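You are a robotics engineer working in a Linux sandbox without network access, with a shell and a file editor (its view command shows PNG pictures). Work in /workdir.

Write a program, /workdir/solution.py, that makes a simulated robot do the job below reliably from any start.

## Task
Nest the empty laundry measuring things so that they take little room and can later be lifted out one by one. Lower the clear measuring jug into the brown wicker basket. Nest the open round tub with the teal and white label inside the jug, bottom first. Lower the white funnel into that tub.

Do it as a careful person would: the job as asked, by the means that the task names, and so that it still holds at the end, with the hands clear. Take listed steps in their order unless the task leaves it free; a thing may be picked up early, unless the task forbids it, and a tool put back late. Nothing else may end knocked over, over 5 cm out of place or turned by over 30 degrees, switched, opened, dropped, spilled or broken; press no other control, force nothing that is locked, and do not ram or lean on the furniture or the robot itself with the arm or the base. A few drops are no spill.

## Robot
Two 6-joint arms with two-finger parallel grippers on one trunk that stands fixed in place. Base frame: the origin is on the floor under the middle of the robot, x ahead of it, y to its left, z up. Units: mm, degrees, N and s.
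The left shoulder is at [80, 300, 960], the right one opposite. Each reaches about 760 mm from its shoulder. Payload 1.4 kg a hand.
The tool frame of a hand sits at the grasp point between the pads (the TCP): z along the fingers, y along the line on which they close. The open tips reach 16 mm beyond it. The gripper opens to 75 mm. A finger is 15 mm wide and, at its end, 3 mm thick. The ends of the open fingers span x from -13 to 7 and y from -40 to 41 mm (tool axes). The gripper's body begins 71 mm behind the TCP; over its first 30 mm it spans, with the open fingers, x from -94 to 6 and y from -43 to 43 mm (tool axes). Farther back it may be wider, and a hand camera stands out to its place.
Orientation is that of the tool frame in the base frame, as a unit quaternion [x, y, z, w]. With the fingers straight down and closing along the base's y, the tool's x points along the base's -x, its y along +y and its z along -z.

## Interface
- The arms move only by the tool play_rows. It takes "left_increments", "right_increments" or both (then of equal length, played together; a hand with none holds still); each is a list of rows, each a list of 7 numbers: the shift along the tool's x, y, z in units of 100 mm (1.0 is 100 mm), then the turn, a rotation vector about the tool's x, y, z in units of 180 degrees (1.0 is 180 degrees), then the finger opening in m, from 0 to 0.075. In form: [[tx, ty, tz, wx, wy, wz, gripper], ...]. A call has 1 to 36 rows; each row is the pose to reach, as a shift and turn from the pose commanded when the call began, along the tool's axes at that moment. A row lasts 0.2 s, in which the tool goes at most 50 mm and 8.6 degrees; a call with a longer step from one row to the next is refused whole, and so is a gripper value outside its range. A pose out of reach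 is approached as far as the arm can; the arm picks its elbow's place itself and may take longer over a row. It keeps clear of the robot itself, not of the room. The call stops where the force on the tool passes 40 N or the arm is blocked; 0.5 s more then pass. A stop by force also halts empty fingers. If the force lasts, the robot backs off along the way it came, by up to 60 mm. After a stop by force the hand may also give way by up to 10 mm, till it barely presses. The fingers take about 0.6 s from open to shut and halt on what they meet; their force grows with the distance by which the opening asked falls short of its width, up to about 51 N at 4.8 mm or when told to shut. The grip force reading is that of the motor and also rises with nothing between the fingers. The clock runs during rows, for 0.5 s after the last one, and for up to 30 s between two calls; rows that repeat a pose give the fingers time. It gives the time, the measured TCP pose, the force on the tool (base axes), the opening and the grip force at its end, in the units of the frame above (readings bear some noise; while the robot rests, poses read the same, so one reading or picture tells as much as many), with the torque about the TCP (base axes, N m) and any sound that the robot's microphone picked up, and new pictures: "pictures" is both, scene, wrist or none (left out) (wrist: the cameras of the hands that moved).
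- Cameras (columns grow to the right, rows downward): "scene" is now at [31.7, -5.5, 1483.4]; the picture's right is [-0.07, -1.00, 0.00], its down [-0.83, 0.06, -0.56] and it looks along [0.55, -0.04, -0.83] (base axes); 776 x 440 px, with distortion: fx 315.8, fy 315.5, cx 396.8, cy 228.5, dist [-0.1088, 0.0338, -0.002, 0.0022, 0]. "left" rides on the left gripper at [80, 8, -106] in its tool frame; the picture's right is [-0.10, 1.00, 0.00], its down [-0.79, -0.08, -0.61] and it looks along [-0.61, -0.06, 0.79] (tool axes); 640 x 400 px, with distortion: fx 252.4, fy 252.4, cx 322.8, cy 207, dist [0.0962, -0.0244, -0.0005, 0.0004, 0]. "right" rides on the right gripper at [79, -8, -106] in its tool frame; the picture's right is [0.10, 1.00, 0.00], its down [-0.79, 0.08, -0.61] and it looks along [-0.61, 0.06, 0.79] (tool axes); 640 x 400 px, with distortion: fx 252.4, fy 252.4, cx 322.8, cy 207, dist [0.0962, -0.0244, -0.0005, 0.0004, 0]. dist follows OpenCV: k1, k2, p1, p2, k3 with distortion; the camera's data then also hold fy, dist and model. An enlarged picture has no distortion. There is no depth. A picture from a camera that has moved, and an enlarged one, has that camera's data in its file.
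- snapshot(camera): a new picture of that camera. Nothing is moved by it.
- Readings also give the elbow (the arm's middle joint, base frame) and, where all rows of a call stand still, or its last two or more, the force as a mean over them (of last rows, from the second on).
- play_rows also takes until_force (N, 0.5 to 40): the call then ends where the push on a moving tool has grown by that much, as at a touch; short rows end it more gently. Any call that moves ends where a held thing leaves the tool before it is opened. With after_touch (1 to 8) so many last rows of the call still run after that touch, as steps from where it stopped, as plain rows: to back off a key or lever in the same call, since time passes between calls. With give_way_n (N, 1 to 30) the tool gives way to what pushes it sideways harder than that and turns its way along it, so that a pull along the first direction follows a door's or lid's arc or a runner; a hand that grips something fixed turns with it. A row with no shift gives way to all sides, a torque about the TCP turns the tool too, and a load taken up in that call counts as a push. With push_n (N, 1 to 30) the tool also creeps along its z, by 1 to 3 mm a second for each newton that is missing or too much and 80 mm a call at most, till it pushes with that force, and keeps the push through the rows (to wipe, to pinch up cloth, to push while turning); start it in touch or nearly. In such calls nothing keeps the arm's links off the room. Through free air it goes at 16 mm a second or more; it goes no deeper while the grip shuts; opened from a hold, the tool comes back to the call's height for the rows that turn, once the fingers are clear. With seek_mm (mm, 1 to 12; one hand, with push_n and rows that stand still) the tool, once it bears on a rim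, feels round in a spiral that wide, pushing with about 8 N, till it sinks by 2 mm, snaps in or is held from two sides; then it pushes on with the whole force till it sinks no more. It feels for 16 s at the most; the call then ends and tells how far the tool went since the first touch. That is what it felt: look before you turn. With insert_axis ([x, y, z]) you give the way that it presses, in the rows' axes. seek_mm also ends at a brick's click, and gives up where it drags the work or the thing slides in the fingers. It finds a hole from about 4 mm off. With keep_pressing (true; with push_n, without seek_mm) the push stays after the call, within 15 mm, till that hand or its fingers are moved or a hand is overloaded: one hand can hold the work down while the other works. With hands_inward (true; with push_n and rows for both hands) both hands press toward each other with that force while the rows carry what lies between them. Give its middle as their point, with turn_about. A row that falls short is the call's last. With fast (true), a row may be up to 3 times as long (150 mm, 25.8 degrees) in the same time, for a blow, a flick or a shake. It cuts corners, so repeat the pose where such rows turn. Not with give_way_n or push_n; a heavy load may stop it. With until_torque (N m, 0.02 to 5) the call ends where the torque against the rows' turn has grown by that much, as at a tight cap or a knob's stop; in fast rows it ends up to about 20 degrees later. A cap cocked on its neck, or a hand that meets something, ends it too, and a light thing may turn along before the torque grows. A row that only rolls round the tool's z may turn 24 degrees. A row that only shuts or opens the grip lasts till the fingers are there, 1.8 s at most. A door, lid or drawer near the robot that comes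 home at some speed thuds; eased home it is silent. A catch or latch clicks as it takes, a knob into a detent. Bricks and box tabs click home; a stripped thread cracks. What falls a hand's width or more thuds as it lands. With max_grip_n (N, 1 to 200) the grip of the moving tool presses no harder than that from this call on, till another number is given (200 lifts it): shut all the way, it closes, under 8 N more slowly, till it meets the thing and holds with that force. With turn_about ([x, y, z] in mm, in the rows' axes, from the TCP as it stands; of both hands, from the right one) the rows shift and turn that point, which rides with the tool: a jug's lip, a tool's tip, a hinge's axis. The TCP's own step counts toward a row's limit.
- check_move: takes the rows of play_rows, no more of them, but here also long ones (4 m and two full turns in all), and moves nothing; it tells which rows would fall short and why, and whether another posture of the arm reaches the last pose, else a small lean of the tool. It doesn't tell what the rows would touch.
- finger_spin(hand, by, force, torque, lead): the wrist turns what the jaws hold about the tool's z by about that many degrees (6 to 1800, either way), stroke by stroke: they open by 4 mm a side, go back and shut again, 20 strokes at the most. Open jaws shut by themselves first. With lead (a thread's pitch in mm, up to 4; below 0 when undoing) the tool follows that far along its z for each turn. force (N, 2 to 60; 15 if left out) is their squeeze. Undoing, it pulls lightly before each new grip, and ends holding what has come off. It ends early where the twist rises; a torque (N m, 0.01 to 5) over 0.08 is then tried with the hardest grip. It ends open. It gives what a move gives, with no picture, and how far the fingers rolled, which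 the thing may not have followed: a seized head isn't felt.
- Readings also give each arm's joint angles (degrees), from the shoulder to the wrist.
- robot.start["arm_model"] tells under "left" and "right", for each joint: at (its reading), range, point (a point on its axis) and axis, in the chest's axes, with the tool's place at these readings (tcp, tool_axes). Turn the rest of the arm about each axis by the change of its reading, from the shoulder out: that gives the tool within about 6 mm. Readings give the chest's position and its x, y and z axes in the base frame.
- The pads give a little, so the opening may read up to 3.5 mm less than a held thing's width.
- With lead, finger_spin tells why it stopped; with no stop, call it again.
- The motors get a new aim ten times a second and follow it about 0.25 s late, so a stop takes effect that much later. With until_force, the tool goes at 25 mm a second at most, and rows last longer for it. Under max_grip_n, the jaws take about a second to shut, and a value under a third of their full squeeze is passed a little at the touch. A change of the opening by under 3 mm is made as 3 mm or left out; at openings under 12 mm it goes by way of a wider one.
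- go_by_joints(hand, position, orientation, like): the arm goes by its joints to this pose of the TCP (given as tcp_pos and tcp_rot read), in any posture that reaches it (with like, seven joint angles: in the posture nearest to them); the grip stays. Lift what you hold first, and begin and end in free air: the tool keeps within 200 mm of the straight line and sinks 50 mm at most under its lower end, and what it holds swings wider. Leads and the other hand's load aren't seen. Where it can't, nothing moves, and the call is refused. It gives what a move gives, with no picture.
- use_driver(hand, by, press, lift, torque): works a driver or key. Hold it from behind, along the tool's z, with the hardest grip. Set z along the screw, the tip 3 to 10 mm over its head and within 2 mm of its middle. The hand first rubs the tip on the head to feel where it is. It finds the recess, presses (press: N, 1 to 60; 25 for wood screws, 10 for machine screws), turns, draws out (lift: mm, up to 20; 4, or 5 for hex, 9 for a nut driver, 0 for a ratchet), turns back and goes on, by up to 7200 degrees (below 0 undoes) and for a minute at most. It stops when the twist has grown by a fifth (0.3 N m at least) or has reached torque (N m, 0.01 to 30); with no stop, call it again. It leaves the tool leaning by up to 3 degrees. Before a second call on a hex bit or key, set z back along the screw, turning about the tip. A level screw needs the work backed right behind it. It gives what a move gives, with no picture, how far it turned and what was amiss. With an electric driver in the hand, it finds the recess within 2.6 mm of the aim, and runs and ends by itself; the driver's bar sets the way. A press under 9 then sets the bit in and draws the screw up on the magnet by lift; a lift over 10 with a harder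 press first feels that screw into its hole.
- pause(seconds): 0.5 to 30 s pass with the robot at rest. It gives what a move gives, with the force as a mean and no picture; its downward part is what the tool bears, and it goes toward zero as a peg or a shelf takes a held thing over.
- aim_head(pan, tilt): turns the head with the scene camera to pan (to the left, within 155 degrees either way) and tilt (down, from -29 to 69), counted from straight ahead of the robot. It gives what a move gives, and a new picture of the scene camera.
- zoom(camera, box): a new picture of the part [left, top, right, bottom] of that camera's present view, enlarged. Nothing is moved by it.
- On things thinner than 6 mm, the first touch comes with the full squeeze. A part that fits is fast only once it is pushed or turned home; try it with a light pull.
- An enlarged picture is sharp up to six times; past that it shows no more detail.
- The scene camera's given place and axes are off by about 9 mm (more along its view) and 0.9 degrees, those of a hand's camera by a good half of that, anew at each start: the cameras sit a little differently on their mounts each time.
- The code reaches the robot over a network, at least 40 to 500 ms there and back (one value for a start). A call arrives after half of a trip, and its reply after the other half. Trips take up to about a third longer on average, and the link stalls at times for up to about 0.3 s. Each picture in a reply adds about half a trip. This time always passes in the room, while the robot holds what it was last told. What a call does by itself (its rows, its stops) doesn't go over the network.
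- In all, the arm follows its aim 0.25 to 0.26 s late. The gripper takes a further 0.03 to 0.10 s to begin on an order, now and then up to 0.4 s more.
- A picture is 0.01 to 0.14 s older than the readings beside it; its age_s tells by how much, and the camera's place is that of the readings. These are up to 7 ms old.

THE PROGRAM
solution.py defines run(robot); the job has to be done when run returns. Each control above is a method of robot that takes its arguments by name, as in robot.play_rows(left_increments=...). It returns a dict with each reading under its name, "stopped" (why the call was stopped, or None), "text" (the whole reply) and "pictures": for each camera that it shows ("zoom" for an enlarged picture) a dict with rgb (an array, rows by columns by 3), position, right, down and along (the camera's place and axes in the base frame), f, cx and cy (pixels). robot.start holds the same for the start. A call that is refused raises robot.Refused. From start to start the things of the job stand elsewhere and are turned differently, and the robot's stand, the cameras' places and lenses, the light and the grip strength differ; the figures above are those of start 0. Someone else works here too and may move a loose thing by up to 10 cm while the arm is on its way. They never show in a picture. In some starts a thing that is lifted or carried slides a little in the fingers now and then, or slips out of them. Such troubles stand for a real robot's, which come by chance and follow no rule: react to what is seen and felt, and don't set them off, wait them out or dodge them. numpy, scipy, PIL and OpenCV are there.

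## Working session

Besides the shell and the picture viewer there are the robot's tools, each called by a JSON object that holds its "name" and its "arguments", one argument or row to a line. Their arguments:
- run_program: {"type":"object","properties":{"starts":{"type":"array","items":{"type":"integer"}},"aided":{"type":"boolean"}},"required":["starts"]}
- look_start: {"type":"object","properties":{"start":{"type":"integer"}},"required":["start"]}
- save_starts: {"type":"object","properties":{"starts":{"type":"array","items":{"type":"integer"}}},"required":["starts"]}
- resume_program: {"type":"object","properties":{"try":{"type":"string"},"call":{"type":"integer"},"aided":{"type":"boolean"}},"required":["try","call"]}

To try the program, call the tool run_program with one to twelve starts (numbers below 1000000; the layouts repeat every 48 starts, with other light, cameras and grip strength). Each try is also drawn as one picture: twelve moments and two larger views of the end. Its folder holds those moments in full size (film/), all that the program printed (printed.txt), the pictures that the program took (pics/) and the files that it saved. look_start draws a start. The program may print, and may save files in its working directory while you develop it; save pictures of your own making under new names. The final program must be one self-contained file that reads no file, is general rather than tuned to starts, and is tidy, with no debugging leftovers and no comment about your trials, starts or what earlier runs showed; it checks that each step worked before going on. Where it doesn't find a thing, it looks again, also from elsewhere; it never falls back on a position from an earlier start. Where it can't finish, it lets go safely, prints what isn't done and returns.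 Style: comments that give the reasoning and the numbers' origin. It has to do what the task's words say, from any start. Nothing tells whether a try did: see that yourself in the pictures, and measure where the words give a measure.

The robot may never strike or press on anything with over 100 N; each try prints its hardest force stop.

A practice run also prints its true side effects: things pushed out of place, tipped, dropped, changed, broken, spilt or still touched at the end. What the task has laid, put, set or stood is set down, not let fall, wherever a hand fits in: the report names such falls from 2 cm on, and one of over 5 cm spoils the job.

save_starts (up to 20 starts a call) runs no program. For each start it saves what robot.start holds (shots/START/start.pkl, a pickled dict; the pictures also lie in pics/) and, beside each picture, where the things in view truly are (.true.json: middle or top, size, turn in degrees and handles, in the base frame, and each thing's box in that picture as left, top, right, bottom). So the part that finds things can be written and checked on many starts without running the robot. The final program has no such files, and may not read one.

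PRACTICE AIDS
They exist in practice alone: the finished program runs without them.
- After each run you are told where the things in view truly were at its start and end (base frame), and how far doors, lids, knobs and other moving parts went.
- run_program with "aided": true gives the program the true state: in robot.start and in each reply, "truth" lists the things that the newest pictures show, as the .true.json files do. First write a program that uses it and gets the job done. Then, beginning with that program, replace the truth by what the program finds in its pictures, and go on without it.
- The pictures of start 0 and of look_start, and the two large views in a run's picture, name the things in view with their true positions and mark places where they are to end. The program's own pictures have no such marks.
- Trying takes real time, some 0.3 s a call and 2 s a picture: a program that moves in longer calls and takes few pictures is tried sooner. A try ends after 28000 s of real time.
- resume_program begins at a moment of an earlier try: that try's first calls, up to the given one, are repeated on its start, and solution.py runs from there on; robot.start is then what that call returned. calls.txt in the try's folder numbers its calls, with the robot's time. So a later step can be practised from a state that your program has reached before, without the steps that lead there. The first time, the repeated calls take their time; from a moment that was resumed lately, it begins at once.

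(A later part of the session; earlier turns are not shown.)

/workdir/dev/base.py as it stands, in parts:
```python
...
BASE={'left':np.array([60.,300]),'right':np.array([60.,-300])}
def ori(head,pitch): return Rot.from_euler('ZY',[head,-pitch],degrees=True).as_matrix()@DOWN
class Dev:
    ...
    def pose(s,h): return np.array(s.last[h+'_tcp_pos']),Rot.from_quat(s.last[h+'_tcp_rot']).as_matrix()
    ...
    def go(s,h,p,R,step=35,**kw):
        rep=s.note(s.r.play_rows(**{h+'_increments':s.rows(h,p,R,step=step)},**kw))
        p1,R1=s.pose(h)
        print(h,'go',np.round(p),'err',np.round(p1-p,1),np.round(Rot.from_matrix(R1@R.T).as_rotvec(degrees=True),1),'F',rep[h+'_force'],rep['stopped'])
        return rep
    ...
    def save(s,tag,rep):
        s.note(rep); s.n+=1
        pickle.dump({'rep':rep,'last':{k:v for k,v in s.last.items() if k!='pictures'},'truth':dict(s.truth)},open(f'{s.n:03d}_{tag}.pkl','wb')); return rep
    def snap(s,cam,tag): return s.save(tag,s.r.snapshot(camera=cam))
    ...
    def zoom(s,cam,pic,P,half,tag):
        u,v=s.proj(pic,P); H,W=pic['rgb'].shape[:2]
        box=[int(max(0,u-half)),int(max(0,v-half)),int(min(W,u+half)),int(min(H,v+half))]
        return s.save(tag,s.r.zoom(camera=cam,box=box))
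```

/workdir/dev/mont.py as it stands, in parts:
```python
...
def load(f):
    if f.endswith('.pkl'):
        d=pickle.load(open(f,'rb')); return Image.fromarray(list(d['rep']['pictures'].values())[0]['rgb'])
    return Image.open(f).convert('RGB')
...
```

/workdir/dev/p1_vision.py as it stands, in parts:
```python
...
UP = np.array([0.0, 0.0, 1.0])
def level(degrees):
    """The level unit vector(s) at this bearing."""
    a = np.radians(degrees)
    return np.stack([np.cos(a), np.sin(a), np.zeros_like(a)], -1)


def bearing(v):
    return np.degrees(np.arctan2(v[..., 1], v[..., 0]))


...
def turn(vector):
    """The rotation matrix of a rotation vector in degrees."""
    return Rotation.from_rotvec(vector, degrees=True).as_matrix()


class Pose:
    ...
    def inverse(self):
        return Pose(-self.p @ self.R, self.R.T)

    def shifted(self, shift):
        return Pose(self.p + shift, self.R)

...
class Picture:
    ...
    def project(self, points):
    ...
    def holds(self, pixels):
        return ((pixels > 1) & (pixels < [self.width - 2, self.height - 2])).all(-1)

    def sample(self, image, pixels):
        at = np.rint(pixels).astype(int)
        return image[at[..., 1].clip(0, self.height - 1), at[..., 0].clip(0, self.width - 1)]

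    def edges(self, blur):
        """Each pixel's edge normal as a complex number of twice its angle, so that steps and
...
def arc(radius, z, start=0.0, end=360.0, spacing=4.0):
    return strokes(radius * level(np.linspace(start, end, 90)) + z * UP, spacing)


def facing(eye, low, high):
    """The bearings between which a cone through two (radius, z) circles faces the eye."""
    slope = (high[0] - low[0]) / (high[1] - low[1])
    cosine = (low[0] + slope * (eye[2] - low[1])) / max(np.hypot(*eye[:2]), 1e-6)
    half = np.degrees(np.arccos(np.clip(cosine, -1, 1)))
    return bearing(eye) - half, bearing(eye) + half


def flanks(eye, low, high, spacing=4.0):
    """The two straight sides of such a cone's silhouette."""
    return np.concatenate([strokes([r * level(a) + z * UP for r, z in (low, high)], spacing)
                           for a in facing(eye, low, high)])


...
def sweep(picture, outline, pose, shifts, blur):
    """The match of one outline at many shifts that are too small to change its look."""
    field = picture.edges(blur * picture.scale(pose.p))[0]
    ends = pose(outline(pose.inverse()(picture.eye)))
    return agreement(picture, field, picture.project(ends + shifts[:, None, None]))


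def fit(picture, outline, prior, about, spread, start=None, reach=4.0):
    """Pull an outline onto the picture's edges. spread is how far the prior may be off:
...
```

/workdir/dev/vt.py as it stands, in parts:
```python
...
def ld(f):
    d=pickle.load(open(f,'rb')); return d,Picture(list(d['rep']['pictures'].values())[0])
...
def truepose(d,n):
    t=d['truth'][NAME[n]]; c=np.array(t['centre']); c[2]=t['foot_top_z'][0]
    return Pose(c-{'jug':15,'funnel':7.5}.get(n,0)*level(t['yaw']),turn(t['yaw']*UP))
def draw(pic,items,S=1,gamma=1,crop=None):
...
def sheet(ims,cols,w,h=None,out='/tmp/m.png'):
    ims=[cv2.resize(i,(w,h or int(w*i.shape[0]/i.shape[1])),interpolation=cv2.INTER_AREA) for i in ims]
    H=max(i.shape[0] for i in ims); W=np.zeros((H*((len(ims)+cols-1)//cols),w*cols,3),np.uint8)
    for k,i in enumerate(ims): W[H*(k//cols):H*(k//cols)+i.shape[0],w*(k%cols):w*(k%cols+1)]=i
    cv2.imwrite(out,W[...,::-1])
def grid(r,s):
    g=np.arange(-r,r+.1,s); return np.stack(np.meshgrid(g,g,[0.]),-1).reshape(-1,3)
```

View /tmp/m.png

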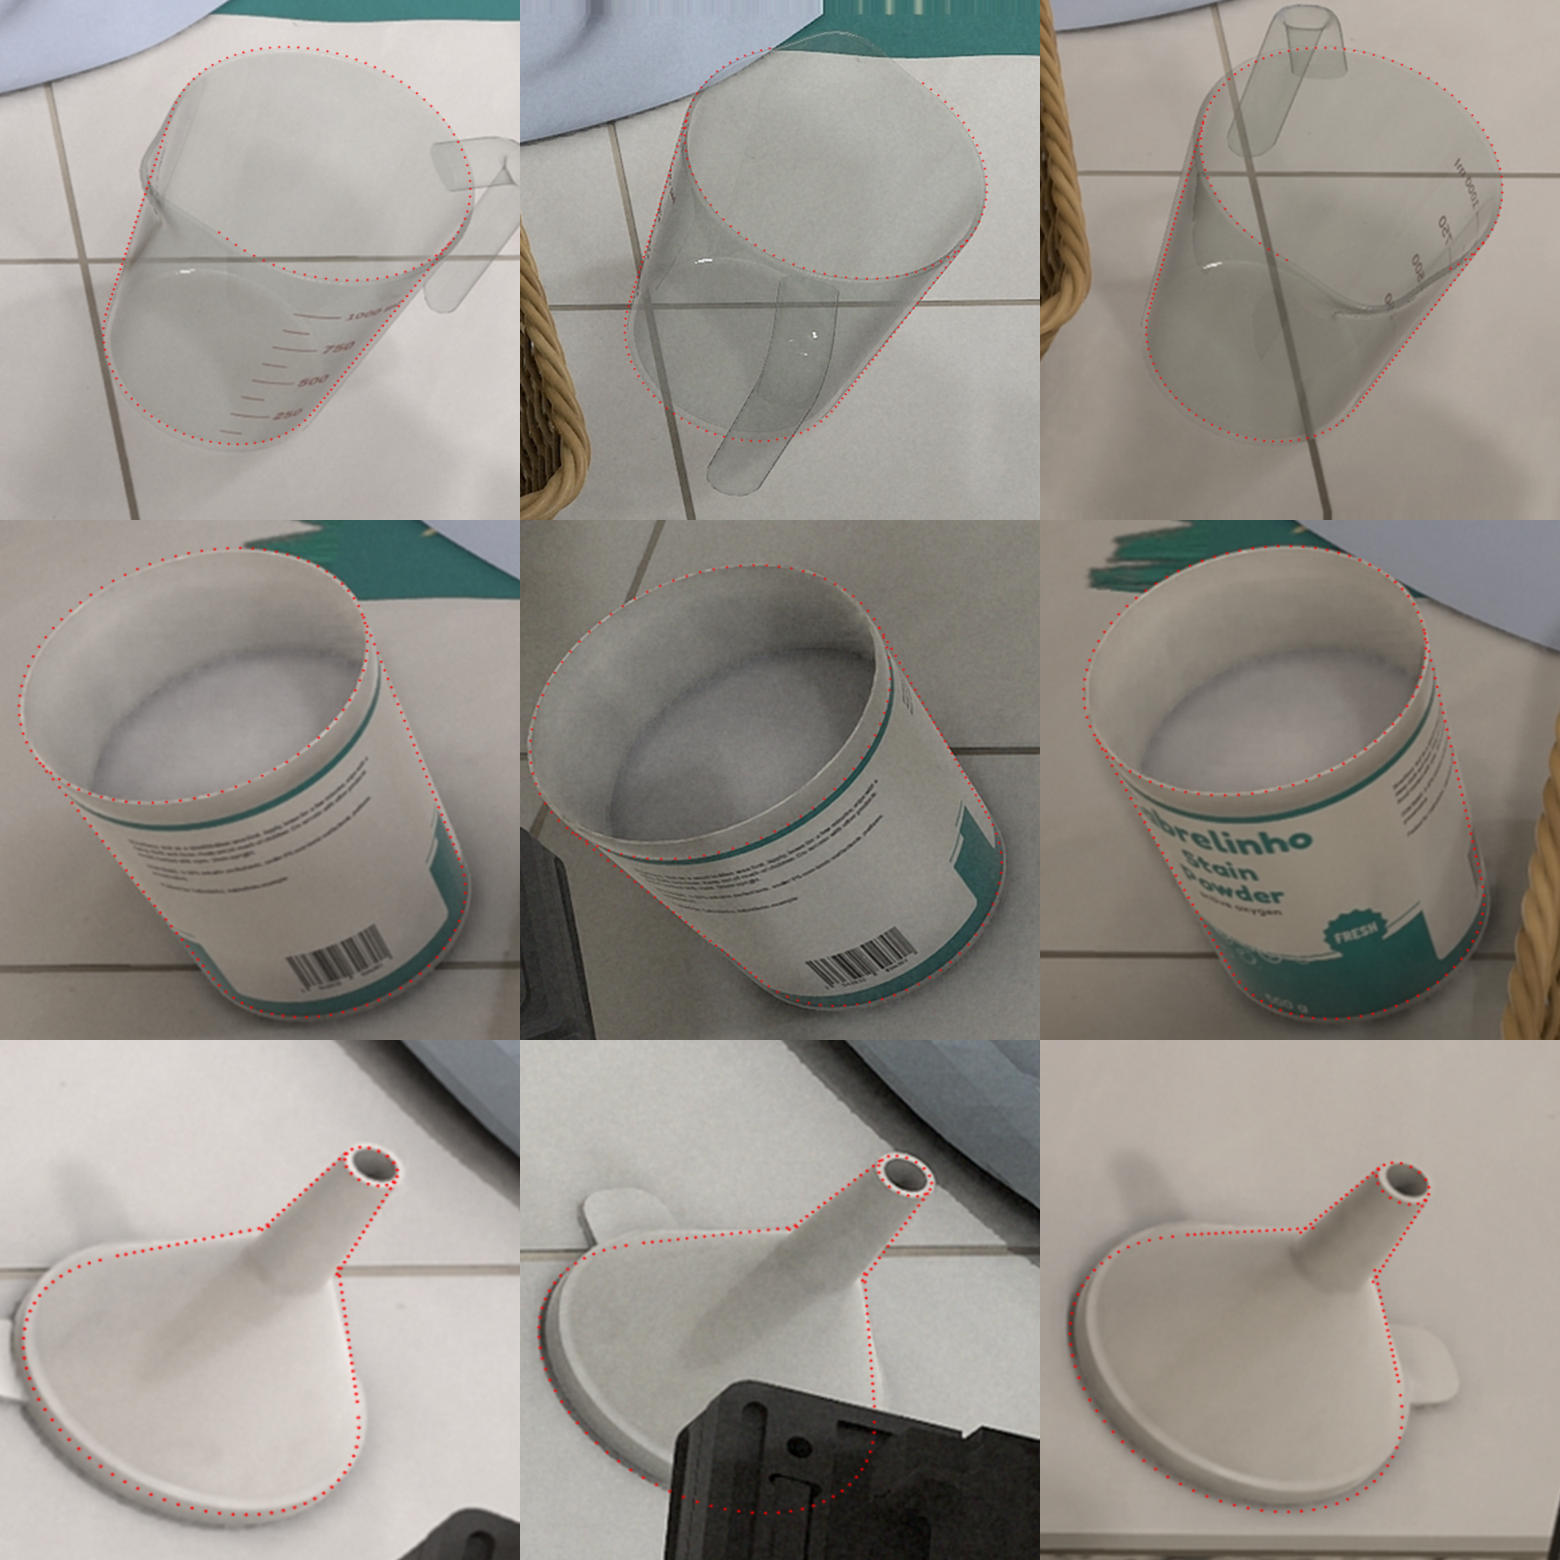

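```bash
cd /workdir/dev
cat > t2.py <<'E'
from vt import *
from scipy.optimize import minimize
import time
def jug(s):
    lo,hi=(s[0],s[1]),(s[2],145)
    return lambda eye: np.concatenate([arc(60,145,-135,135),flanks(eye,lo,hi),arc(*lo,*facing(eye,lo,hi))])
def tub(s):
    lo,hi=(s[0],0),(s[1],125); r=lambda z: lo[0]+(hi[0]-lo[0])*z/125
    return lambda eye: np.concatenate([arc(51.6,125),flanks(eye,lo,hi),arc(r(s[2]),s[2],*facing(eye,lo,hi)),arc(r(s[3]),s[3],*facing(eye,lo,hi))])
def fun(s):
    a,b,c=(s[0],5),(s[1],s[2]),(s[3],85)
    return lambda eye: np.concatenate([arc(37.5,s[4],*facing(eye,a,b),spacing=3),flanks(eye,a,b,3),flanks(eye,b,c,2),arc(s[5],85,spacing=2)])
n=sys.argv[1]; mk,s0={'jug':(jug,[52,2,59.5]),'tub':(tub,[44,51,5,111]),'funnel':(fun,[35.5,9,52,6.3,1,5])}[n]
data=[]
for s in (1,3,4,5,6,7,11,13):
  for f in glob.glob(f'/workdir/runs/009_start{s}/*[zw]_{n}.pkl'):
    d,pic=ld(f); P=truepose(d,n); g=grid(30,2); o=mk(s0); w='w_' in f
    sp=[30,30,15,4,4,0] if w else [30,30,10,.7,.7,0]; ab=P.p+{'jug':145,'tub':125,'funnel':60}[n]*UP
    sc=sweep(pic,o,P,g,1.5); Q,m=fit(pic,o,P,ab,sp,P.shifted(g[sc.argmax()]),6)
    if m>.4: data.append([pic,P,ab,sp,Q])
print(len(data))
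def cost(s):
    o=mk(s); return -np.mean([fit(pic,o,P,ab,sp,Q,1.5)[1] for pic,P,ab,sp,Q in data])
s=np.array(s0,float); t=time.time(); c=cost(s); print(c,time.time()-t)
for step in (1.5,1,.5,.5):
    for i in range(len(s)):
        for sg in (1,-1):
            while True:
                s2=s.copy(); s2[i]+=sg*step; c2=cost(s2)
                if c2<c-1e-4: s,c=s2,c2
                else: break
    print(step,s,round(c,3),flush=True)
    for e in data: e[4]=fit(e[0],mk(s),e[1],e[2],e[3],e[4],3)[0]
E
export OMP_NUM_THREADS=1 OPENBLAS_NUM_THREADS=1; (python3 t2.py jug; python3 t2.py tub) > /tmp/a.txt & python3 t2.py funnel; wait; cat /tmp/a.txt
```

```text
24
-0.6556345461684764 0.4841463565826416
1.5 [40.   7.5 52.   6.3  8.5  5. ] -0.718
1 [40.   7.5 52.   6.3  8.5  5. ] -0.718
0.5 [40.   7.5 52.   6.3  8.5  4.5] -0.719
0.5 [39.5  8.  51.5  5.8  8.   4.5] -0.726
13
-0.5987146609764061 0.29124927520751953
1.5 [50.5  3.5 59.5] -0.613
1 [50.5  2.5 59.5] -0.621
0.5 [50.5  2.5 59.5] -0.621
0.5 [50.5  2.5 59.5] -0.624
24
-0.7194775206426373 0.5585973262786865
1.5 [ 47.   52.5   2.  111. ] -0.768
1 [ 47.   52.5   2.  110. ] -0.771
0.5 [ 47.   52.5   2.  110.5] -0.771
0.5 [ 47.   52.5   2.5 110.5] -0.771
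```

```bash
cd /workdir/dev
cat > t3.py <<'E'
from vt import *
def jug(eye,lo=(50.5,2.5),hi=(59.5,145)): return np.concatenate([arc(60,145,-135,135),flanks(eye,lo,hi),arc(*lo,*facing(eye,lo,hi))])
ims=[]
for s in (1,3,4,5,6,7,11,13,18,25,2,9):
  for f in sorted(glob.glob(f'/workdir/runs/009_start{s}/*w_jug.pkl')):
    d,pic=ld(f); P=truepose(d,'jug'); o=jug; ab=P.p+145*UP
    g=np.concatenate([grid(24,3)+z*UP for z in (-12,-6,0,6,12)])
    sc=sweep(pic,o,P,g,2); Q,m=fit(pic,o,P,ab,[30,30,15,4,4,0],P.shifted(g[sc.argmax()]),5)
    print(s,sc.max().round(2),round(m,2),(Q(145*UP)-ab).round(0),(Q.R[:2,2]*57).round(1),end=' | ')
    ims.append(draw(pic,[(o,Q,(255,0,0))],1,1)[:260,150:620])
  print()
sheet(ims[:12],4,470)
E
python3 t3.py
```

```text
1 0.33 0.38 [-4. -4.  8.] [-4.7  2.4] | 1 0.35 0.34 [ 7. -7. 20.] [0.4 2.4] | 
3 0.48 0.43 [-10.  -4.  22.] [-6.2 -1.9] | 3 0.5 0.4 [16. -1.  2.] [ 4.2 -4.4] | 
4 0.62 0.6 [-4.  3. -9.] [2.6 0.5] | 4 0.47 0.48 [-3.  1. -2.] [-8.3  1.1] | 
5 0.4 0.35 [ 9.  9. 19.] [ 5.  -2.2] | 5 0.33 0.33 [12.  5.  4.] [ 1.3 -4.5] | 
6 0.4 0.5 [ 2. -6. -9.] [1.9 3.8] | 6 0.32 0.31 [ -2. -10.   3.] [-3.9 -0.4] | 
7 0.5 0.4 [-7.  6.  5.] [0.3 1.3] | 7 0.36 0.39 [-4.  7. -3.] [1.8 2.3] | 
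11 0.66 0.7 [ 6. 14. -3.] [ 0.  -0.7] | 11 0.55 0.44 [ 2. 11.  6.] [-5.5 -2.3] | 
13 0.55 0.55 [-12.  -8.   1.] [-2.2 -1.4] | 13 0.4 0.33 [ -1.  -1. -12.] [1.4 0.3] | 
18 0.47 0.49 [14. 13.  1.] [-3.1 -2.8] | 18 0.41 0.27 [ 7. 19. 19.] [-2.5  2.7] | 
25 0.44 0.45 [ 4.  5. -8.] [ 1.8 -2. ] | 25 0.28 0.32 [2. 1. 7.] [-6.8 -6.7] | 
2 0.42 0.44 [-7. -2. 37.] [-0.4 -3.3] | 2 0.37 0.29 [-5. -2. 17.] [-0.3 -1.9] | 
9 0.63 0.67 [ 2.  3. -3.] [-0.6 -0.9] | 9 0.49 0.52 [-2.  2.  0.] [1.3 1.1] | 
```

View /tmp/m.png

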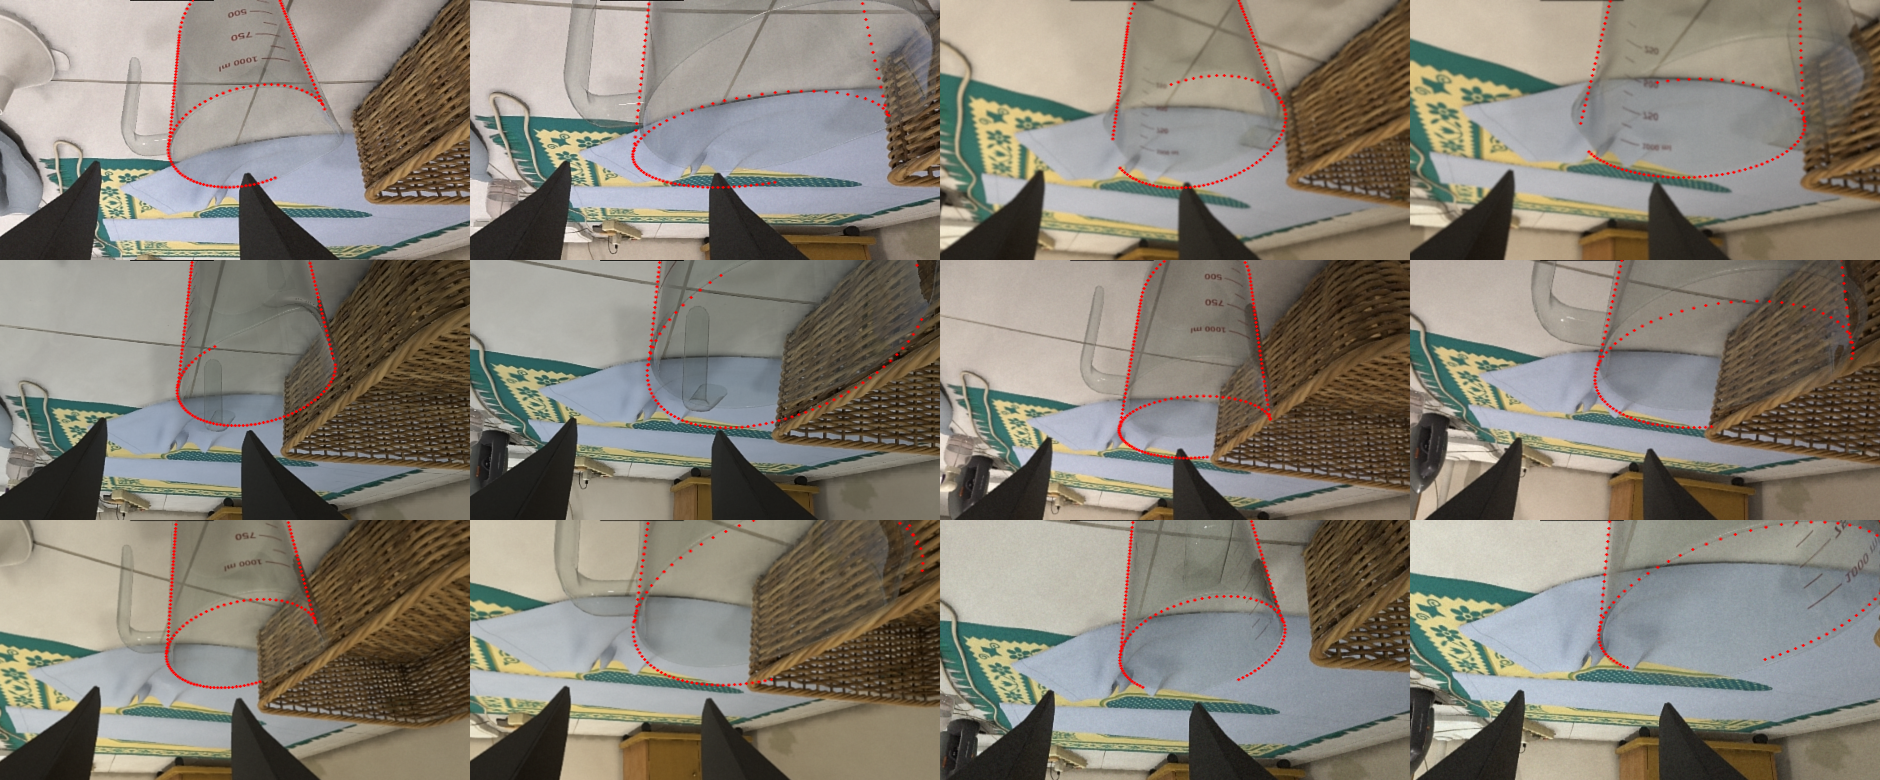

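```bash
cd /workdir
python3 - <<'E'
import pickle,glob
for f in sorted(glob.glob('/workdir/runs/009_start18/*.pkl'))[-4:]:
    d=pickle.load(open(f,'rb')); print(f[-16:],d['truth']['empty stain powder tub']['centre'],d['last']['t'])
E
cat > dev/exp5.py <<'E'
def print(*a): pass
def uv(a): return np.array([np.cos(np.radians(a)),np.sin(np.radians(a))])
def headto(h,c): d=np.array(c[:2])-BASE[h]; return np.degrees(np.arctan2(d[1],d[0]))
def run(robot):
    D=Dev(robot); T=D.truth
    def park(h):
        sg=1 if h=='left' else -1; D.grip[h]=.02
        D.go(h,[*(BASE[h]+160*uv(50*sg)),960],ori(50*sg,10)); D.grip[h]=.075
    for h in ('left','right'):
        p,R=D.pose(h); D.go(h,p+[0,0,90],ori(0,15)); park(h)
    for a,b in ((-35,40),(35,40),(0,20),(0,68),(0,55)):
        pic=D.save('head',robot.aim_head(pan=a,tilt=b))['pictures']['scene']
    for i,b in enumerate(([150,140,450,310],[370,140,670,310])): D.save(f'tile{i}',robot.zoom(camera='scene',box=b))
    for n,half in (('measuring jug',55),('funnel',37),('empty stain powder tub',42),('wicker basket',62)):
        D.zoom('scene',pic,T[n]['centre'],half,'z_'+n.split()[-1])
    for h,n,z in (('right','measuring jug',985),('right','funnel',935),('left','empty stain powder tub',965)):
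        c=np.array(T[n]['centre'][:2])
        if n=='measuring jug': c=c-15*uv(T[n]['yaw'])
        hd=headto(h,c); r=np.linalg.norm(c-BASE[h])-50
        pitch=max(12,20+(r-(500-(z-985)*.55)+15)/4.8)
        D.go(h,[*(c-50*uv(hd)),z],ori(hd,pitch))
        rep=D.snap(h,'w_'+n.split()[-1])
        if n=='measuring jug': D.save('wz_jug',robot.zoom(camera=h,box=[120,0,520,250]))
        D.go(h,[*(c-90*uv(hd)),985],ori(hd,pitch+5))
E
cat dev/base.py dev/exp5.py > solution.py
```

```text
009_w_funnel.pkl [577.0, 437.0, 813.0] 15.3
010_w_funnel.pkl [577.0, 437.0, 813.0] 16.7
18/011_w_tub.pkl [577.0, 437.0, 813.0] 20.8
18/012_w_tub.pkl [575.0, 380.0, 813.0] 22.0
```

{"name": "run_program", "arguments": {
  "starts": [0,8,12,14,17,19,26,28],
  "aided": true
}}

```text
start 0: the program ran to its end; ended at 27 s after 25 calls; force stops 0; side effects: none; picture: runs/010_start0/film.png
truly, at the start (base frame, mm): measuring jug middle [464.0, -292.0, 822.0], turned 149.0 degrees; wicker basket middle [467.0, 22.0, 815.0], turned 96.0 degrees; empty stain powder tub middle [513.0, 313.0, 813.0], turned -12.0 degrees; funnel middle [579.0, -550.0, 792.0], turned 86.0 degrees; top left built-in cupboard drawer middle [559.0, 313.0, 556.0], slid to 0.0 (shut 0.0, open 353.0)
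truly, at the end (base frame, mm): measuring jug middle [464.0, -292.0, 822.0], turned 149.0 degrees; wicker basket middle [467.0, 22.0, 815.0], turned 96.0 degrees; empty stain powder tub middle [513.0, 313.0, 813.0], turned -12.0 degrees; funnel middle [579.0, -550.0, 792.0], turned 86.0 degrees; top left built-in cupboard drawer middle [559.0, 313.0, 556.0], slid to 0.0 (shut 0.0, open 353.0)
truly, parts that move: top left built-in cupboard drawer slides from 0 (shut) to 353 (open) mm: 0 at the start, 0 to 0 on the way, 0 at the end; work light rocker turns from -7 (shut) to 7 (open) degrees: 7 at the start, 7 to 7 on the way, 7 at the end; lower floor light rocker turns from -7 (shut) to 7 (open) degrees: 7 at the start, 7 to 7 on the way, 7 at the end

start 8: the program ran to its end; ended at 34 s after 25 calls; force stops 0; side effects: none; picture: runs/010_start8/film.png
truly, at the start (base frame, mm): measuring jug middle [504.0, -291.0, 822.0], turned 104.0 degrees; wicker basket middle [500.0, 0.0, 815.0], turned -90.0 degrees; empty stain powder tub middle [532.0, 356.0, 813.0], turned -62.0 degrees; funnel middle [507.0, -570.0, 792.0], turned -1.0 degrees; top left built-in cupboard drawer middle [559.0, 313.0, 556.0], slid to 0.0 (shut 0.0, open 353.0)
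truly, at the end (base frame, mm): measuring jug middle [504.0, -291.0, 822.0], turned 104.0 degrees; wicker basket middle [500.0, 0.0, 815.0], turned -90.0 degrees; empty stain powder tub middle [532.0, 356.0, 813.0], turned -62.0 degrees; funnel middle [507.0, -570.0, 792.0], turned -1.0 degrees; top left built-in cupboard drawer middle [559.0, 313.0, 556.0], slid to 0.0 (shut 0.0, open 353.0)
truly, parts that move: top left built-in cupboard drawer slides from 0 (shut) to 353 (open) mm: 0 at the start, 0 to 0 on the way, 0 at the end; work light rocker turns from -7 (shut) to 7 (open) degrees: 7 at the start, 7 to 7 on the way, 7 at the end

start 12: the program ran to its end; ended at 34 s after 25 calls; force stops 0; side effects: none; picture: runs/010_start12/film.png
truly, at the start (base frame, mm): measuring jug middle [524.0, -386.0, 822.0], turned -18.0 degrees; wicker basket middle [500.0, -12.0, 815.0], turned -89.0 degrees; empty stain powder tub middle [569.0, 470.0, 813.0], turned 162.0 degrees; funnel middle [482.0, -538.0, 792.0], turned 14.0 degrees; top left built-in cupboard drawer middle [559.0, 363.0, 556.0], slid to 0.0 (shut 0.0, open 353.0)
truly, at the end (base frame, mm): measuring jug middle [524.0, -386.0, 822.0], turned -18.0 degrees; wicker basket middle [500.0, -12.0, 815.0], turned -89.0 degrees; empty stain powder tub middle [569.0, 470.0, 813.0], turned 162.0 degrees; funnel middle [482.0, -538.0, 792.0], turned 14.0 degrees; top left built-in cupboard drawer middle [559.0, 363.0, 556.0], slid to 0.0 (shut 0.0, open 353.0)
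truly, parts that move: top left built-in cupboard drawer slides from 0 (shut) to 353 (open) mm: 0 at the start, 0 to 0 on the way, 0 at the end; work light rocker turns from -7 (shut) to 7 (open) degrees: 7 at the start, 7 to 7 on the way, 7 at the end

start 14: the program ran to its end; ended at 29 s after 25 calls; force stops 0; side effects: none; picture: runs/010_start14/film.png
truly, at the start (base frame, mm): measuring jug middle [467.0, -316.0, 822.0], turned -84.0 degrees; wicker basket middle [450.0, 50.0, 815.0], turned -90.0 degrees; empty stain powder tub middle [479.0, 320.0, 813.0], turned 126.0 degrees; funnel middle [404.0, -477.0, 792.0], turned -73.0 degrees; top left built-in cupboard drawer middle [509.0, 363.0, 556.0], slid to 0.0 (shut 0.0, open 353.0); grey trousers middle [544.0, -893.0, 764.0], its own corners (two of the hem, then the upper outer ends) [[322.0, -1160.0, 752.0], [518.0, -1322.0, 756.0], [754.0, -952.0, 756.0], [882.0, -676.0, 757.0]], the middle of its top edge [834.0, -845.0, 752.0], 54% lying open
truly, at the end (base frame, mm): measuring jug middle [501.0, -374.0, 822.0], turned -84.0 degrees; wicker basket middle [450.0, 50.0, 815.0], turned -90.0 degrees; empty stain powder tub middle [479.0, 320.0, 813.0], turned 126.0 degrees; funnel middle [404.0, -477.0, 792.0], turned -73.0 degrees; top left built-in cupboard drawer middle [509.0, 363.0, 556.0], slid to 0.0 (shut 0.0, open 353.0)
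truly, parts that move: top left built-in cupboard drawer slides from 0 (shut) to 353 (open) mm: 0 at the start, 0 to 0 on the way, 0 at the end; work light rocker turns from -7 (shut) to 7 (open) degrees: 7 at the start, 7 to 7 on the way, 7 at the end

start 17: the program ran to its end; ended at 34 s after 25 calls; force stops 0; side effects: none; picture: runs/010_start17/film.png
truly, at the start (base frame, mm): measuring jug middle [566.0, -317.0, 822.0], turned 156.0 degrees; wicker basket middle [534.0, -1.0, 815.0], turned -97.0 degrees; empty stain powder tub middle [609.0, 363.0, 813.0], turned 118.0 degrees; funnel middle [444.0, -540.0, 792.0], turned 2.0 degrees; top left built-in cupboard drawer middle [609.0, 313.0, 556.0], slid to 0.0 (shut 0.0, open 353.0)
truly, at the end (base frame, mm): measuring jug middle [566.0, -317.0, 822.0], turned 156.0 degrees; wicker basket middle [534.0, -1.0, 815.0], turned -97.0 degrees; empty stain powder tub middle [609.0, 363.0, 813.0], turned 118.0 degrees; funnel middle [444.0, -540.0, 792.0], turned 2.0 degrees; top left built-in cupboard drawer middle [609.0, 313.0, 556.0], slid to 0.0 (shut 0.0, open 353.0)
truly, parts that move: top left built-in cupboard drawer slides from 0 (shut) to 353 (open) mm: 0 at the start, 0 to 0 on the way, 0 at the end; work light rocker turns from -7 (shut) to 7 (open) degrees: 7 at the start, 7 to 7 on the way, 7 at the end

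start 19: the program ran to its end; ended at 31 s after 25 calls; force stops 0; side effects: none; picture: runs/010_start19/film.png
truly, at the start (base frame, mm): measuring jug middle [535.0, -208.0, 822.0], turned 24.0 degrees; wicker basket middle [550.0, 100.0, 815.0], turned -90.0 degrees; empty stain powder tub middle [496.0, 377.0, 813.0], turned 134.0 degrees; funnel middle [621.0, -405.0, 792.0], turned -115.0 degrees; top left built-in cupboard drawer middle [609.0, 413.0, 556.0], slid to 0.0 (shut 0.0, open 353.0)
truly, at the end (base frame, mm): measuring jug middle [535.0, -208.0, 822.0], turned 24.0 degrees; wicker basket middle [550.0, 100.0, 815.0], turned -90.0 degrees; empty stain powder tub middle [496.0, 377.0, 813.0], turned 134.0 degrees; funnel middle [621.0, -405.0, 792.0], turned -115.0 degrees
truly, parts that move: top left built-in cupboard drawer slides from 0 (shut) to 353 (open) mm: 0 at the start, 0 to 0 on the way, 0 at the end; work light rocker turns from -7 (shut) to 7 (open) degrees: 7 at the start, 7 to 7 on the way, 7 at the end; lower floor light rocker turns from -7 (shut) to 7 (open) degrees: 7 at the start, 7 to 7 on the way, 7 at the end

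start 26: the program ran to its end; ended at 37 s after 25 calls; force stops 0; side effects: none; picture: runs/010_start26/film.png
truly, at the start (base frame, mm): measuring jug middle [529.0, -228.0, 822.0], turned -84.0 degrees; wicker basket middle [535.0, 93.0, 815.0], turned -85.0 degrees; empty stain powder tub middle [621.0, 362.0, 813.0], turned -97.0 degrees; funnel middle [594.0, -417.0, 792.0], turned 49.0 degrees
truly, at the end (base frame, mm): measuring jug middle [529.0, -228.0, 822.0], turned -84.0 degrees; wicker basket middle [535.0, 93.0, 815.0], turned -85.0 degrees; empty stain powder tub middle [621.0, 362.0, 813.0], turned -97.0 degrees; funnel middle [594.0, -417.0, 792.0], turned 49.0 degrees; top left built-in cupboard drawer middle [609.0, 413.0, 556.0], slid to 0.0 (shut 0.0, open 353.0)
truly, parts that move: work light rocker turns from -7 (shut) to 7 (open) degrees: 7 at the start, 7 to 7 on the way, 7 at the end; top left built-in cupboard drawer slides from 0 (shut) to 353 (open) mm: 0 at the start, 0 to 0 on the way, 0 at the end

start 28: the program ran to its end; ended at 30 s after 25 calls; force stops 0; side effects: none; picture: runs/010_start28/film.png
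truly, at the start (base frame, mm): measuring jug middle [532.0, -380.0, 822.0], turned -141.0 degrees; wicker basket middle [550.0, 0.0, 815.0], turned -90.0 degrees; empty stain powder tub middle [606.0, 273.0, 813.0], turned -127.0 degrees; funnel middle [574.0, -553.0, 792.0], turned 46.0 degrees; top left built-in cupboard drawer middle [609.0, 313.0, 556.0], slid to 0.0 (shut 0.0, open 353.0)
truly, at the end (base frame, mm): measuring jug middle [532.0, -380.0, 822.0], turned -141.0 degrees; wicker basket middle [550.0, 0.0, 815.0], turned -90.0 degrees; empty stain powder tub middle [606.0, 273.0, 813.0], turned -127.0 degrees; funnel middle [574.0, -553.0, 792.0], turned 46.0 degrees; top left built-in cupboard drawer middle [609.0, 313.0, 556.0], slid to 0.0 (shut 0.0, open 353.0)
truly, parts that move: top left built-in cupboard drawer slides from 0 (shut) to 353 (open) mm: 0 at the start, 0 to 0 on the way, 0 at the end; work light rocker turns from -7 (shut) to 7 (open) degrees: 7 at the start, 7 to 7 on the way, 7 at the end; lower floor light rocker turns from -7 (shut) to 7 (open) degrees: 7 at the start, 7 to 7 on the way, 7 at the end
```

```bash
cd /workdir/dev
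cat > t4.py <<'E'
from vt import *
from scipy.optimize import least_squares
def jug(eye,lo=(50.5,2.5),hi=(59.5,145)): return np.concatenate([arc(60,145,-135,135),flanks(eye,lo,hi),arc(*lo,*facing(eye,lo,hi))])
def tub(eye,lo=(47,2.5),hi=(52.5,125)): return np.concatenate([arc(51.6,125),flanks(eye,lo,hi),arc(*lo,*facing(eye,lo,hi)),arc(51.8,110.5,*facing(eye,lo,hi))])
def fun(eye,a=(36,6),b=(8.5,51.5),c=(6,85)): return np.concatenate([arc(37.5,1,*facing(eye,a,b),spacing=3),flanks(eye,a,b,3),flanks(eye,b,c,2),arc(4.8,85,spacing=2)])
def rays(pic,px):
    K=np.array([[pic.focal[0],0,pic.centre[0]],[0,pic.focal[1],pic.centre[1]],[0,0,1]])
    n=cv2.undistortPointsIter(px.reshape(-1,1,2).astype(np.float64),K,np.array(pic.dist,float),None,None,(3,30,1e-8)).reshape(-1,2)
    return np.c_[n,np.ones(len(n))]
def mount(pic,e): return pic.eye+e[:3]@pic.axes, turn(e[3:])@pic.axes
def calib(pics,Z=752):
    xs,ys=np.arange(450,1500,3.),np.arange(-800,500,3.)
    G=np.stack(np.meshgrid(xs,ys,[Z]),-1)[:,:,0]
    tops=[]
    for p in pics:
        px=p.project(G).astype(np.float32); g=cv2.remap(p.layers[0],px[...,0],px[...,1],cv2.INTER_CUBIC)
        g=cv2.GaussianBlur(g,(0,0),1)-cv2.GaussianBlur(g,(0,0),8)
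        tops.append((np.clip(128+300*g,0,255).astype(np.uint8),p.holds(px)))
    c=cv2.goodFeaturesToTrack(tops[-1][0],400,.03,9,mask=tops[-1][1].astype(np.uint8),blockSize=7)
    pairs=[]
    w=lambda c: np.c_[xs[0]+3*c[:,0],ys[0]+3*c[:,1],np.full(len(c),Z)]
    for p,(t,ok) in zip(pics[:-1],tops):
        m,st,_=cv2.calcOpticalFlowPyrLK(tops[-1][0],t,c,None,winSize=(21,21),maxLevel=2)
        b,st2,_=cv2.calcOpticalFlowPyrLK(t,tops[-1][0],m,None,winSize=(21,21),maxLevel=2)
        k=(st[:,0]>0)&(np.linalg.norm(b-c,axis=2)[:,0]<.3)&p.holds(p.project(w(m[:,0])))
        pairs.append((p,(w(c[k,0])-pics[-1].eye)@pics[-1].axes.T,(w(m[k,0])-p.eye)@p.axes.T))
    def ground(p,e,r):
        eye,ax=mount(p,e); d=r@ax; return eye+d*((Z-eye[2])/d[:,2:])
    def res(e):
        return np.concatenate([(ground(pics[-1],e,a)-ground(p,e,b))[:,:2].ravel() for p,a,b in pairs]+[e/[8,8,12,1,1,1]*.8])
    r=least_squares(res,np.zeros(6),loss='soft_l1',f_scale=.5); r=least_squares(res,r.x,loss='cauchy',f_scale=.7)
    return r.x,[len(p[1]) for p in pairs],np.median(np.abs(r.fun))
if __name__=='__main__':
  for s in (0,8,12,14,17,19,26,28):
    pics=[ld(f)[1] for f in sorted(glob.glob(f'/workdir/runs/010_start{s}/*head.pkl'))]
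    e,n,med=calib([pics[int(i)] for i in sys.argv[1]]); print(s,e.round(2),n,med.round(2))
    for cal in (0,1):
      o_=''
      for n,o in (('jug',jug),('tub',tub),('funnel',fun)):
        d,pic=ld(glob.glob(f'/workdir/runs/010_start{s}/*_z_{n}.pkl')[0]); P=truepose(d,n); g=grid(30,2)
        if cal:
            eye,ax=mount(pics[-1],e); pic.axes=pic.axes@pics[-1].axes.T@ax; pic.eye=eye
        sc=sweep(pic,o,P,g,1.2); Q,m=fit(pic,o,P,P.p+60*UP,[30,30,0,0,0,0],P.shifted(g[sc.argmax()])); Q2,m=fit(pic,o,P,P.p+60*UP,[30,30,15,0,0,0],Q)
        o_+=f'  {n} {(Q.p-P.p)[:2].round(1)} dz{(Q2.p-P.p)[2]:.0f} {m:.2f}'
      print('   ',o_)
E
python3 t4.py 01234
```

```text
0 [1.99 0.17 5.42 0.51 0.49 0.11] [291, 208, 231, 194] 0.42
      jug [  8.9 -12.2] dz12 0.52  tub [ 9.1 -2.7] dz-5 0.70  funnel [  6.9 -16.6] dz15 0.66
      jug [-2.  -0.4] dz-1 0.31  tub [-0.2 -0.8] dz-11 0.72  funnel [-3.2 -0.3] dz6 0.65
8 [ 4.63 -0.63 10.16 -0.48 -0.04  0.82] [244, 132, 173, 119] 0.33
      jug [-12.8   0.8] dz-2 0.72  tub [-2.   7.6] dz-3 0.78  funnel [-20.2   5.5] dz10 0.72
      jug [ 1.4 -3.6] dz-5 0.74  tub [ 0.6 -0.9] dz-11 0.85  funnel [-1.1 -0.9] dz9 0.76
12 [ 5.9  -1.37  8.84 -0.09  0.34  0.26] [277, 154, 206, 129] 0.34
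      jug [-3.3 -5.6] dz6 0.48  tub [-0.3  4.2] dz-3 0.80  funnel [-9.2 -3.4] dz17 0.65
      jug [ 0.8 -2.5] dz1 0.45  tub [-0.2  0.3] dz-8 0.79  funnel [-2.1  0.1] dz11 0.67
14 [ 1.43  6.19 13.54  0.04 -0.06 -0.71] [280, 200, 215, 190] 0.44
      jug [11.6 -5.5] dz8 0.58  tub [2.5 7.9] dz2 0.77  funnel [ 9.  -8.8] dz29 0.66
      jug [ 1.2 -1.5] dz-8 0.60  tub [-0.  -0.2] dz-11 0.77  funnel [-2.7  0.8] dz14 0.70
17 [  2.33   7.81 -15.34   0.11  -0.46  -0.51] [271, 162, 184, 143] 0.37
      jug [15.2 10.7] dz-13 0.71  tub [8.4 7.7] dz-16 0.71  funnel [17.3 13.9] dz1 0.63
      jug [ 1.3 -3.4] dz-6 0.72  tub [ 0.8 -0.4] dz-10 0.72  funnel [-0.5 -0.7] dz9 0.64
19 [ 5.89  4.87 -3.74  0.85  0.53  0.55] [302, 213, 216, 200] 0.5
      jug [18.7 -7.8] dz2 0.44  tub [25.1  0.7] dz-7 0.62  funnel [16.5 -9.7] dz17 0.70
      jug [-1.5 -1.4] dz0 0.50  tub [ 0.2 -0.6] dz-11 0.71  funnel [-3.3 -0.5] dz11 0.64
26 [ 13.43 -10.22   6.32  -0.15   0.21  -0.41] [252, 169, 200, 135] 0.36
      jug [-13.8   8.7] dz-9 0.56  tub [-18.7   7.2] dz-14 0.77  funnel [-13.4   8.4] dz12 0.70
      jug [-0.5 -1.9] dz-8 0.66  tub [ 0.4 -1.3] dz-8 0.76  funnel [-1.8 -1.7] dz10 0.71
28 [-6.78  1.26  4.59 -0.11  0.26  0.87] [330, 227, 228, 213] 0.43
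      jug [ -6.1 -15.3] dz-10 0.65  tub [  5.  -11.4] dz-5 0.74  funnel [-13.8 -10.6] dz12 0.74
      jug [ 1.4 -2.8] dz-12 0.66  tub [-0.2 -0.9] dz-9 0.73  funnel [-2.7  1.2] dz11 0.73
```

```bash
cd /workdir/dev
python3 t4.py 0124 | awk 'NR%3!=2' | cut -c1-120 | head -8
cat > t5.py <<'E'
from t4 import *
def caled(s,pat):
    pics=[ld(f)[1] for f in sorted(glob.glob(f'/workdir/runs/010_start{s}/*head.pkl'))]
    e=calib(pics)[0]; out=[]
    for f in sorted(glob.glob(f'/workdir/runs/010_start{s}/{pat}')):
        d,pic=ld(f); eye,ax=mount(pics[-1],e); pic.axes=pic.axes@pics[-1].axes.T@ax; pic.eye=eye; out.append((d,pic))
    return out
def rz(data,rs,zs,part):
    M=np.zeros((len(zs),len(rs)))
    for pic,P in data:
        F,S=pic.edges(1.0); eye=P.inverse()(pic.eye); b=bearing(eye)
        for i,z in enumerate(zs):
            for j,r in enumerate(rs):
                o=arc(r,z,*{'near':(b-80,b+80),'all':(0,360),'rim':(-130,130),'wide':(b-115,b+115)}[part],spacing=2)
                e=pic.project(P(o)); way=(e[:,1]-e[:,0])@[1,1j]; m=e.mean(1)
                M[i,j]+=(-(pic.sample(F,m)*np.conj(way/abs(way))**2).real*np.log1p(pic.sample(S,m))).mean()
    return M/len(data)
def peaks(M,rs,zs):
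    from scipy.ndimage import maximum_filter
    k=np.argwhere((M==maximum_filter(M,5))); k=sorted(k,key=lambda a:-M[tuple(a)])[:4]
    return [(float(rs[j]),float(zs[i]),round(float(M[i,j]),2)) for i,j in k]
def fl(data,z0,z1,r0s,r1s):
    M=np.zeros((len(r1s),len(r0s)))
    for pic,P in data:
        F,S=pic.edges(1.0); eye=P.inverse()(pic.eye)
        for i,r1 in enumerate(r1s):
            for j,r0 in enumerate(r0s):
                e=pic.project(P(flanks(eye,(r0,z0),(r1,z1),2))); way=(e[:,1]-e[:,0])@[1,1j]; m=e.mean(1)
                M[i,j]+=(-(pic.sample(F,m)*np.conj(way/abs(way))**2).real*np.log1p(pic.sample(S,m))).mean()
    return peaks(M/len(data),r0s,r1s)
if __name__=='__main__':
  D={n:[] for n in ('jug','tub','funnel')}; A=lambda a,b,s=.5:np.arange(a,b+.01,s)
  for s in (0,8,12,14,17,19,26,28):
    for n,o in (('jug',jug),('tub',tub),('funnel',fun)):
        d,pic=caled(s,f'*_z_{n}.pkl')[0]; P=truepose(d,n); D[n].append([pic,P,fit(pic,o,P,P.p,[3,3,0,0,0,0],None,2)[0]])
  for n in D:
    # keep the sideways correction only
    for e in D[n]:
        u=level(bearing(e[1].p-e[0].eye)+90); e[1]=e[1].shifted(u*((e[2].p-e[1].p)@u)*(n!='jug')); e.pop()
    # jug axis offset check
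  for n,nm,rs,zs,part in (('jug','rim',A(56,63),A(140,150),'rim'),('jug','base',A(45,56),A(-2,12),'near'),('tub','rim',A(49,55),A(121,129),'all'),('tub','stripe',A(48,54),A(106,116),'near'),('tub','base',A(42,50),A(-2,10),'near'),
     ('funnel','mouth',A(33,41),A(-2,10),'wide'),('funnel','tip',A(3,9),A(81,89),'all')):
    print(n,nm,peaks(rz(D[n],rs,zs,part),rs,zs))
  print('jug fl',fl(D['jug'],0,145,A(47,56),A(56,63)));print('tub fl',fl(D['tub'],0,125,A(42,50),A(49,55)))
  print('cone',fl(D['funnel'],6,50,A(33,40),A(7,14)));print('spout',fl(D['funnel'],54,85,A(6,11),A(4,9)))
E
python3 t5.py
```

```text
0 [2.   0.13 5.4  0.51 0.49 0.11] [291, 208, 231] 0.41
      jug [-2.  -0.4] dz-1 0.31  tub [-0.2 -0.8] dz-11 0.72  funnel [-3.1 -0.3] dz6 0.65
8 [ 4.64 -0.61 10.14 -0.48 -0.04  0.82] [244, 132, 173] 0.29
      jug [ 1.4 -3.6] dz-5 0.74  tub [ 0.6 -0.9] dz-11 0.85  funnel [-1.1 -0.9] dz9 0.76
12 [ 5.91 -1.35  8.83 -0.09  0.34  0.26] [277, 154, 206] 0.31
      jug [ 0.8 -2.5] dz0 0.45  tub [-0.2  0.3] dz-8 0.79  funnel [-2.1  0. ] dz11 0.67
14 [ 1.48  6.24 13.54  0.04 -0.06 -0.71] [280, 200, 215] 0.42
      jug [ 1.2 -1.5] dz-8 0.60  tub [-0.1 -0.3] dz-11 0.77  funnel [-2.7  0.7] dz14 0.70
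jug rim [(59.0, 144.0, 1.25), (61.5, 145.0, 1.09), (56.0, 144.0, 0.71)]
jug base [(50.0, 6.0, 1.22), (48.0, -1.5, 1.18), (48.5, 0.0, 1.15), (45.5, 0.5, 1.13)]
tub rim [(51.0, 123.5, 2.01)]
tub stripe [(51.0, 109.0, 3.91), (50.5, 111.5, 3.79), (48.0, 116.0, 1.14), (54.0, 106.0, 0.85)]
tub base [(46.5, 3.5, 3.37), (46.0, 10.0, 1.92), (49.5, 0.5, 1.35)]
funnel mouth [(37.0, 7.0, 2.75), (38.0, -1.5, 2.62), (37.5, 2.0, 2.42)]
funnel tip [(4.5, 85.0, 3.93)]
jug fl [(49.0, 59.0, 2.04), (52.5, 61.5, 1.19), (53.0, 57.5, 1.17), (47.0, 56.0, 0.97)]
tub fl [(46.0, 52.0, 2.2), (42.5, 50.5, 0.87), (42.0, 52.5, 0.84)]
cone [(37.5, 7.5, 1.55), (35.0, 8.0, 1.35), (40.0, 14.0, 0.02)]
spout [(7.5, 6.0, 3.09)]
```

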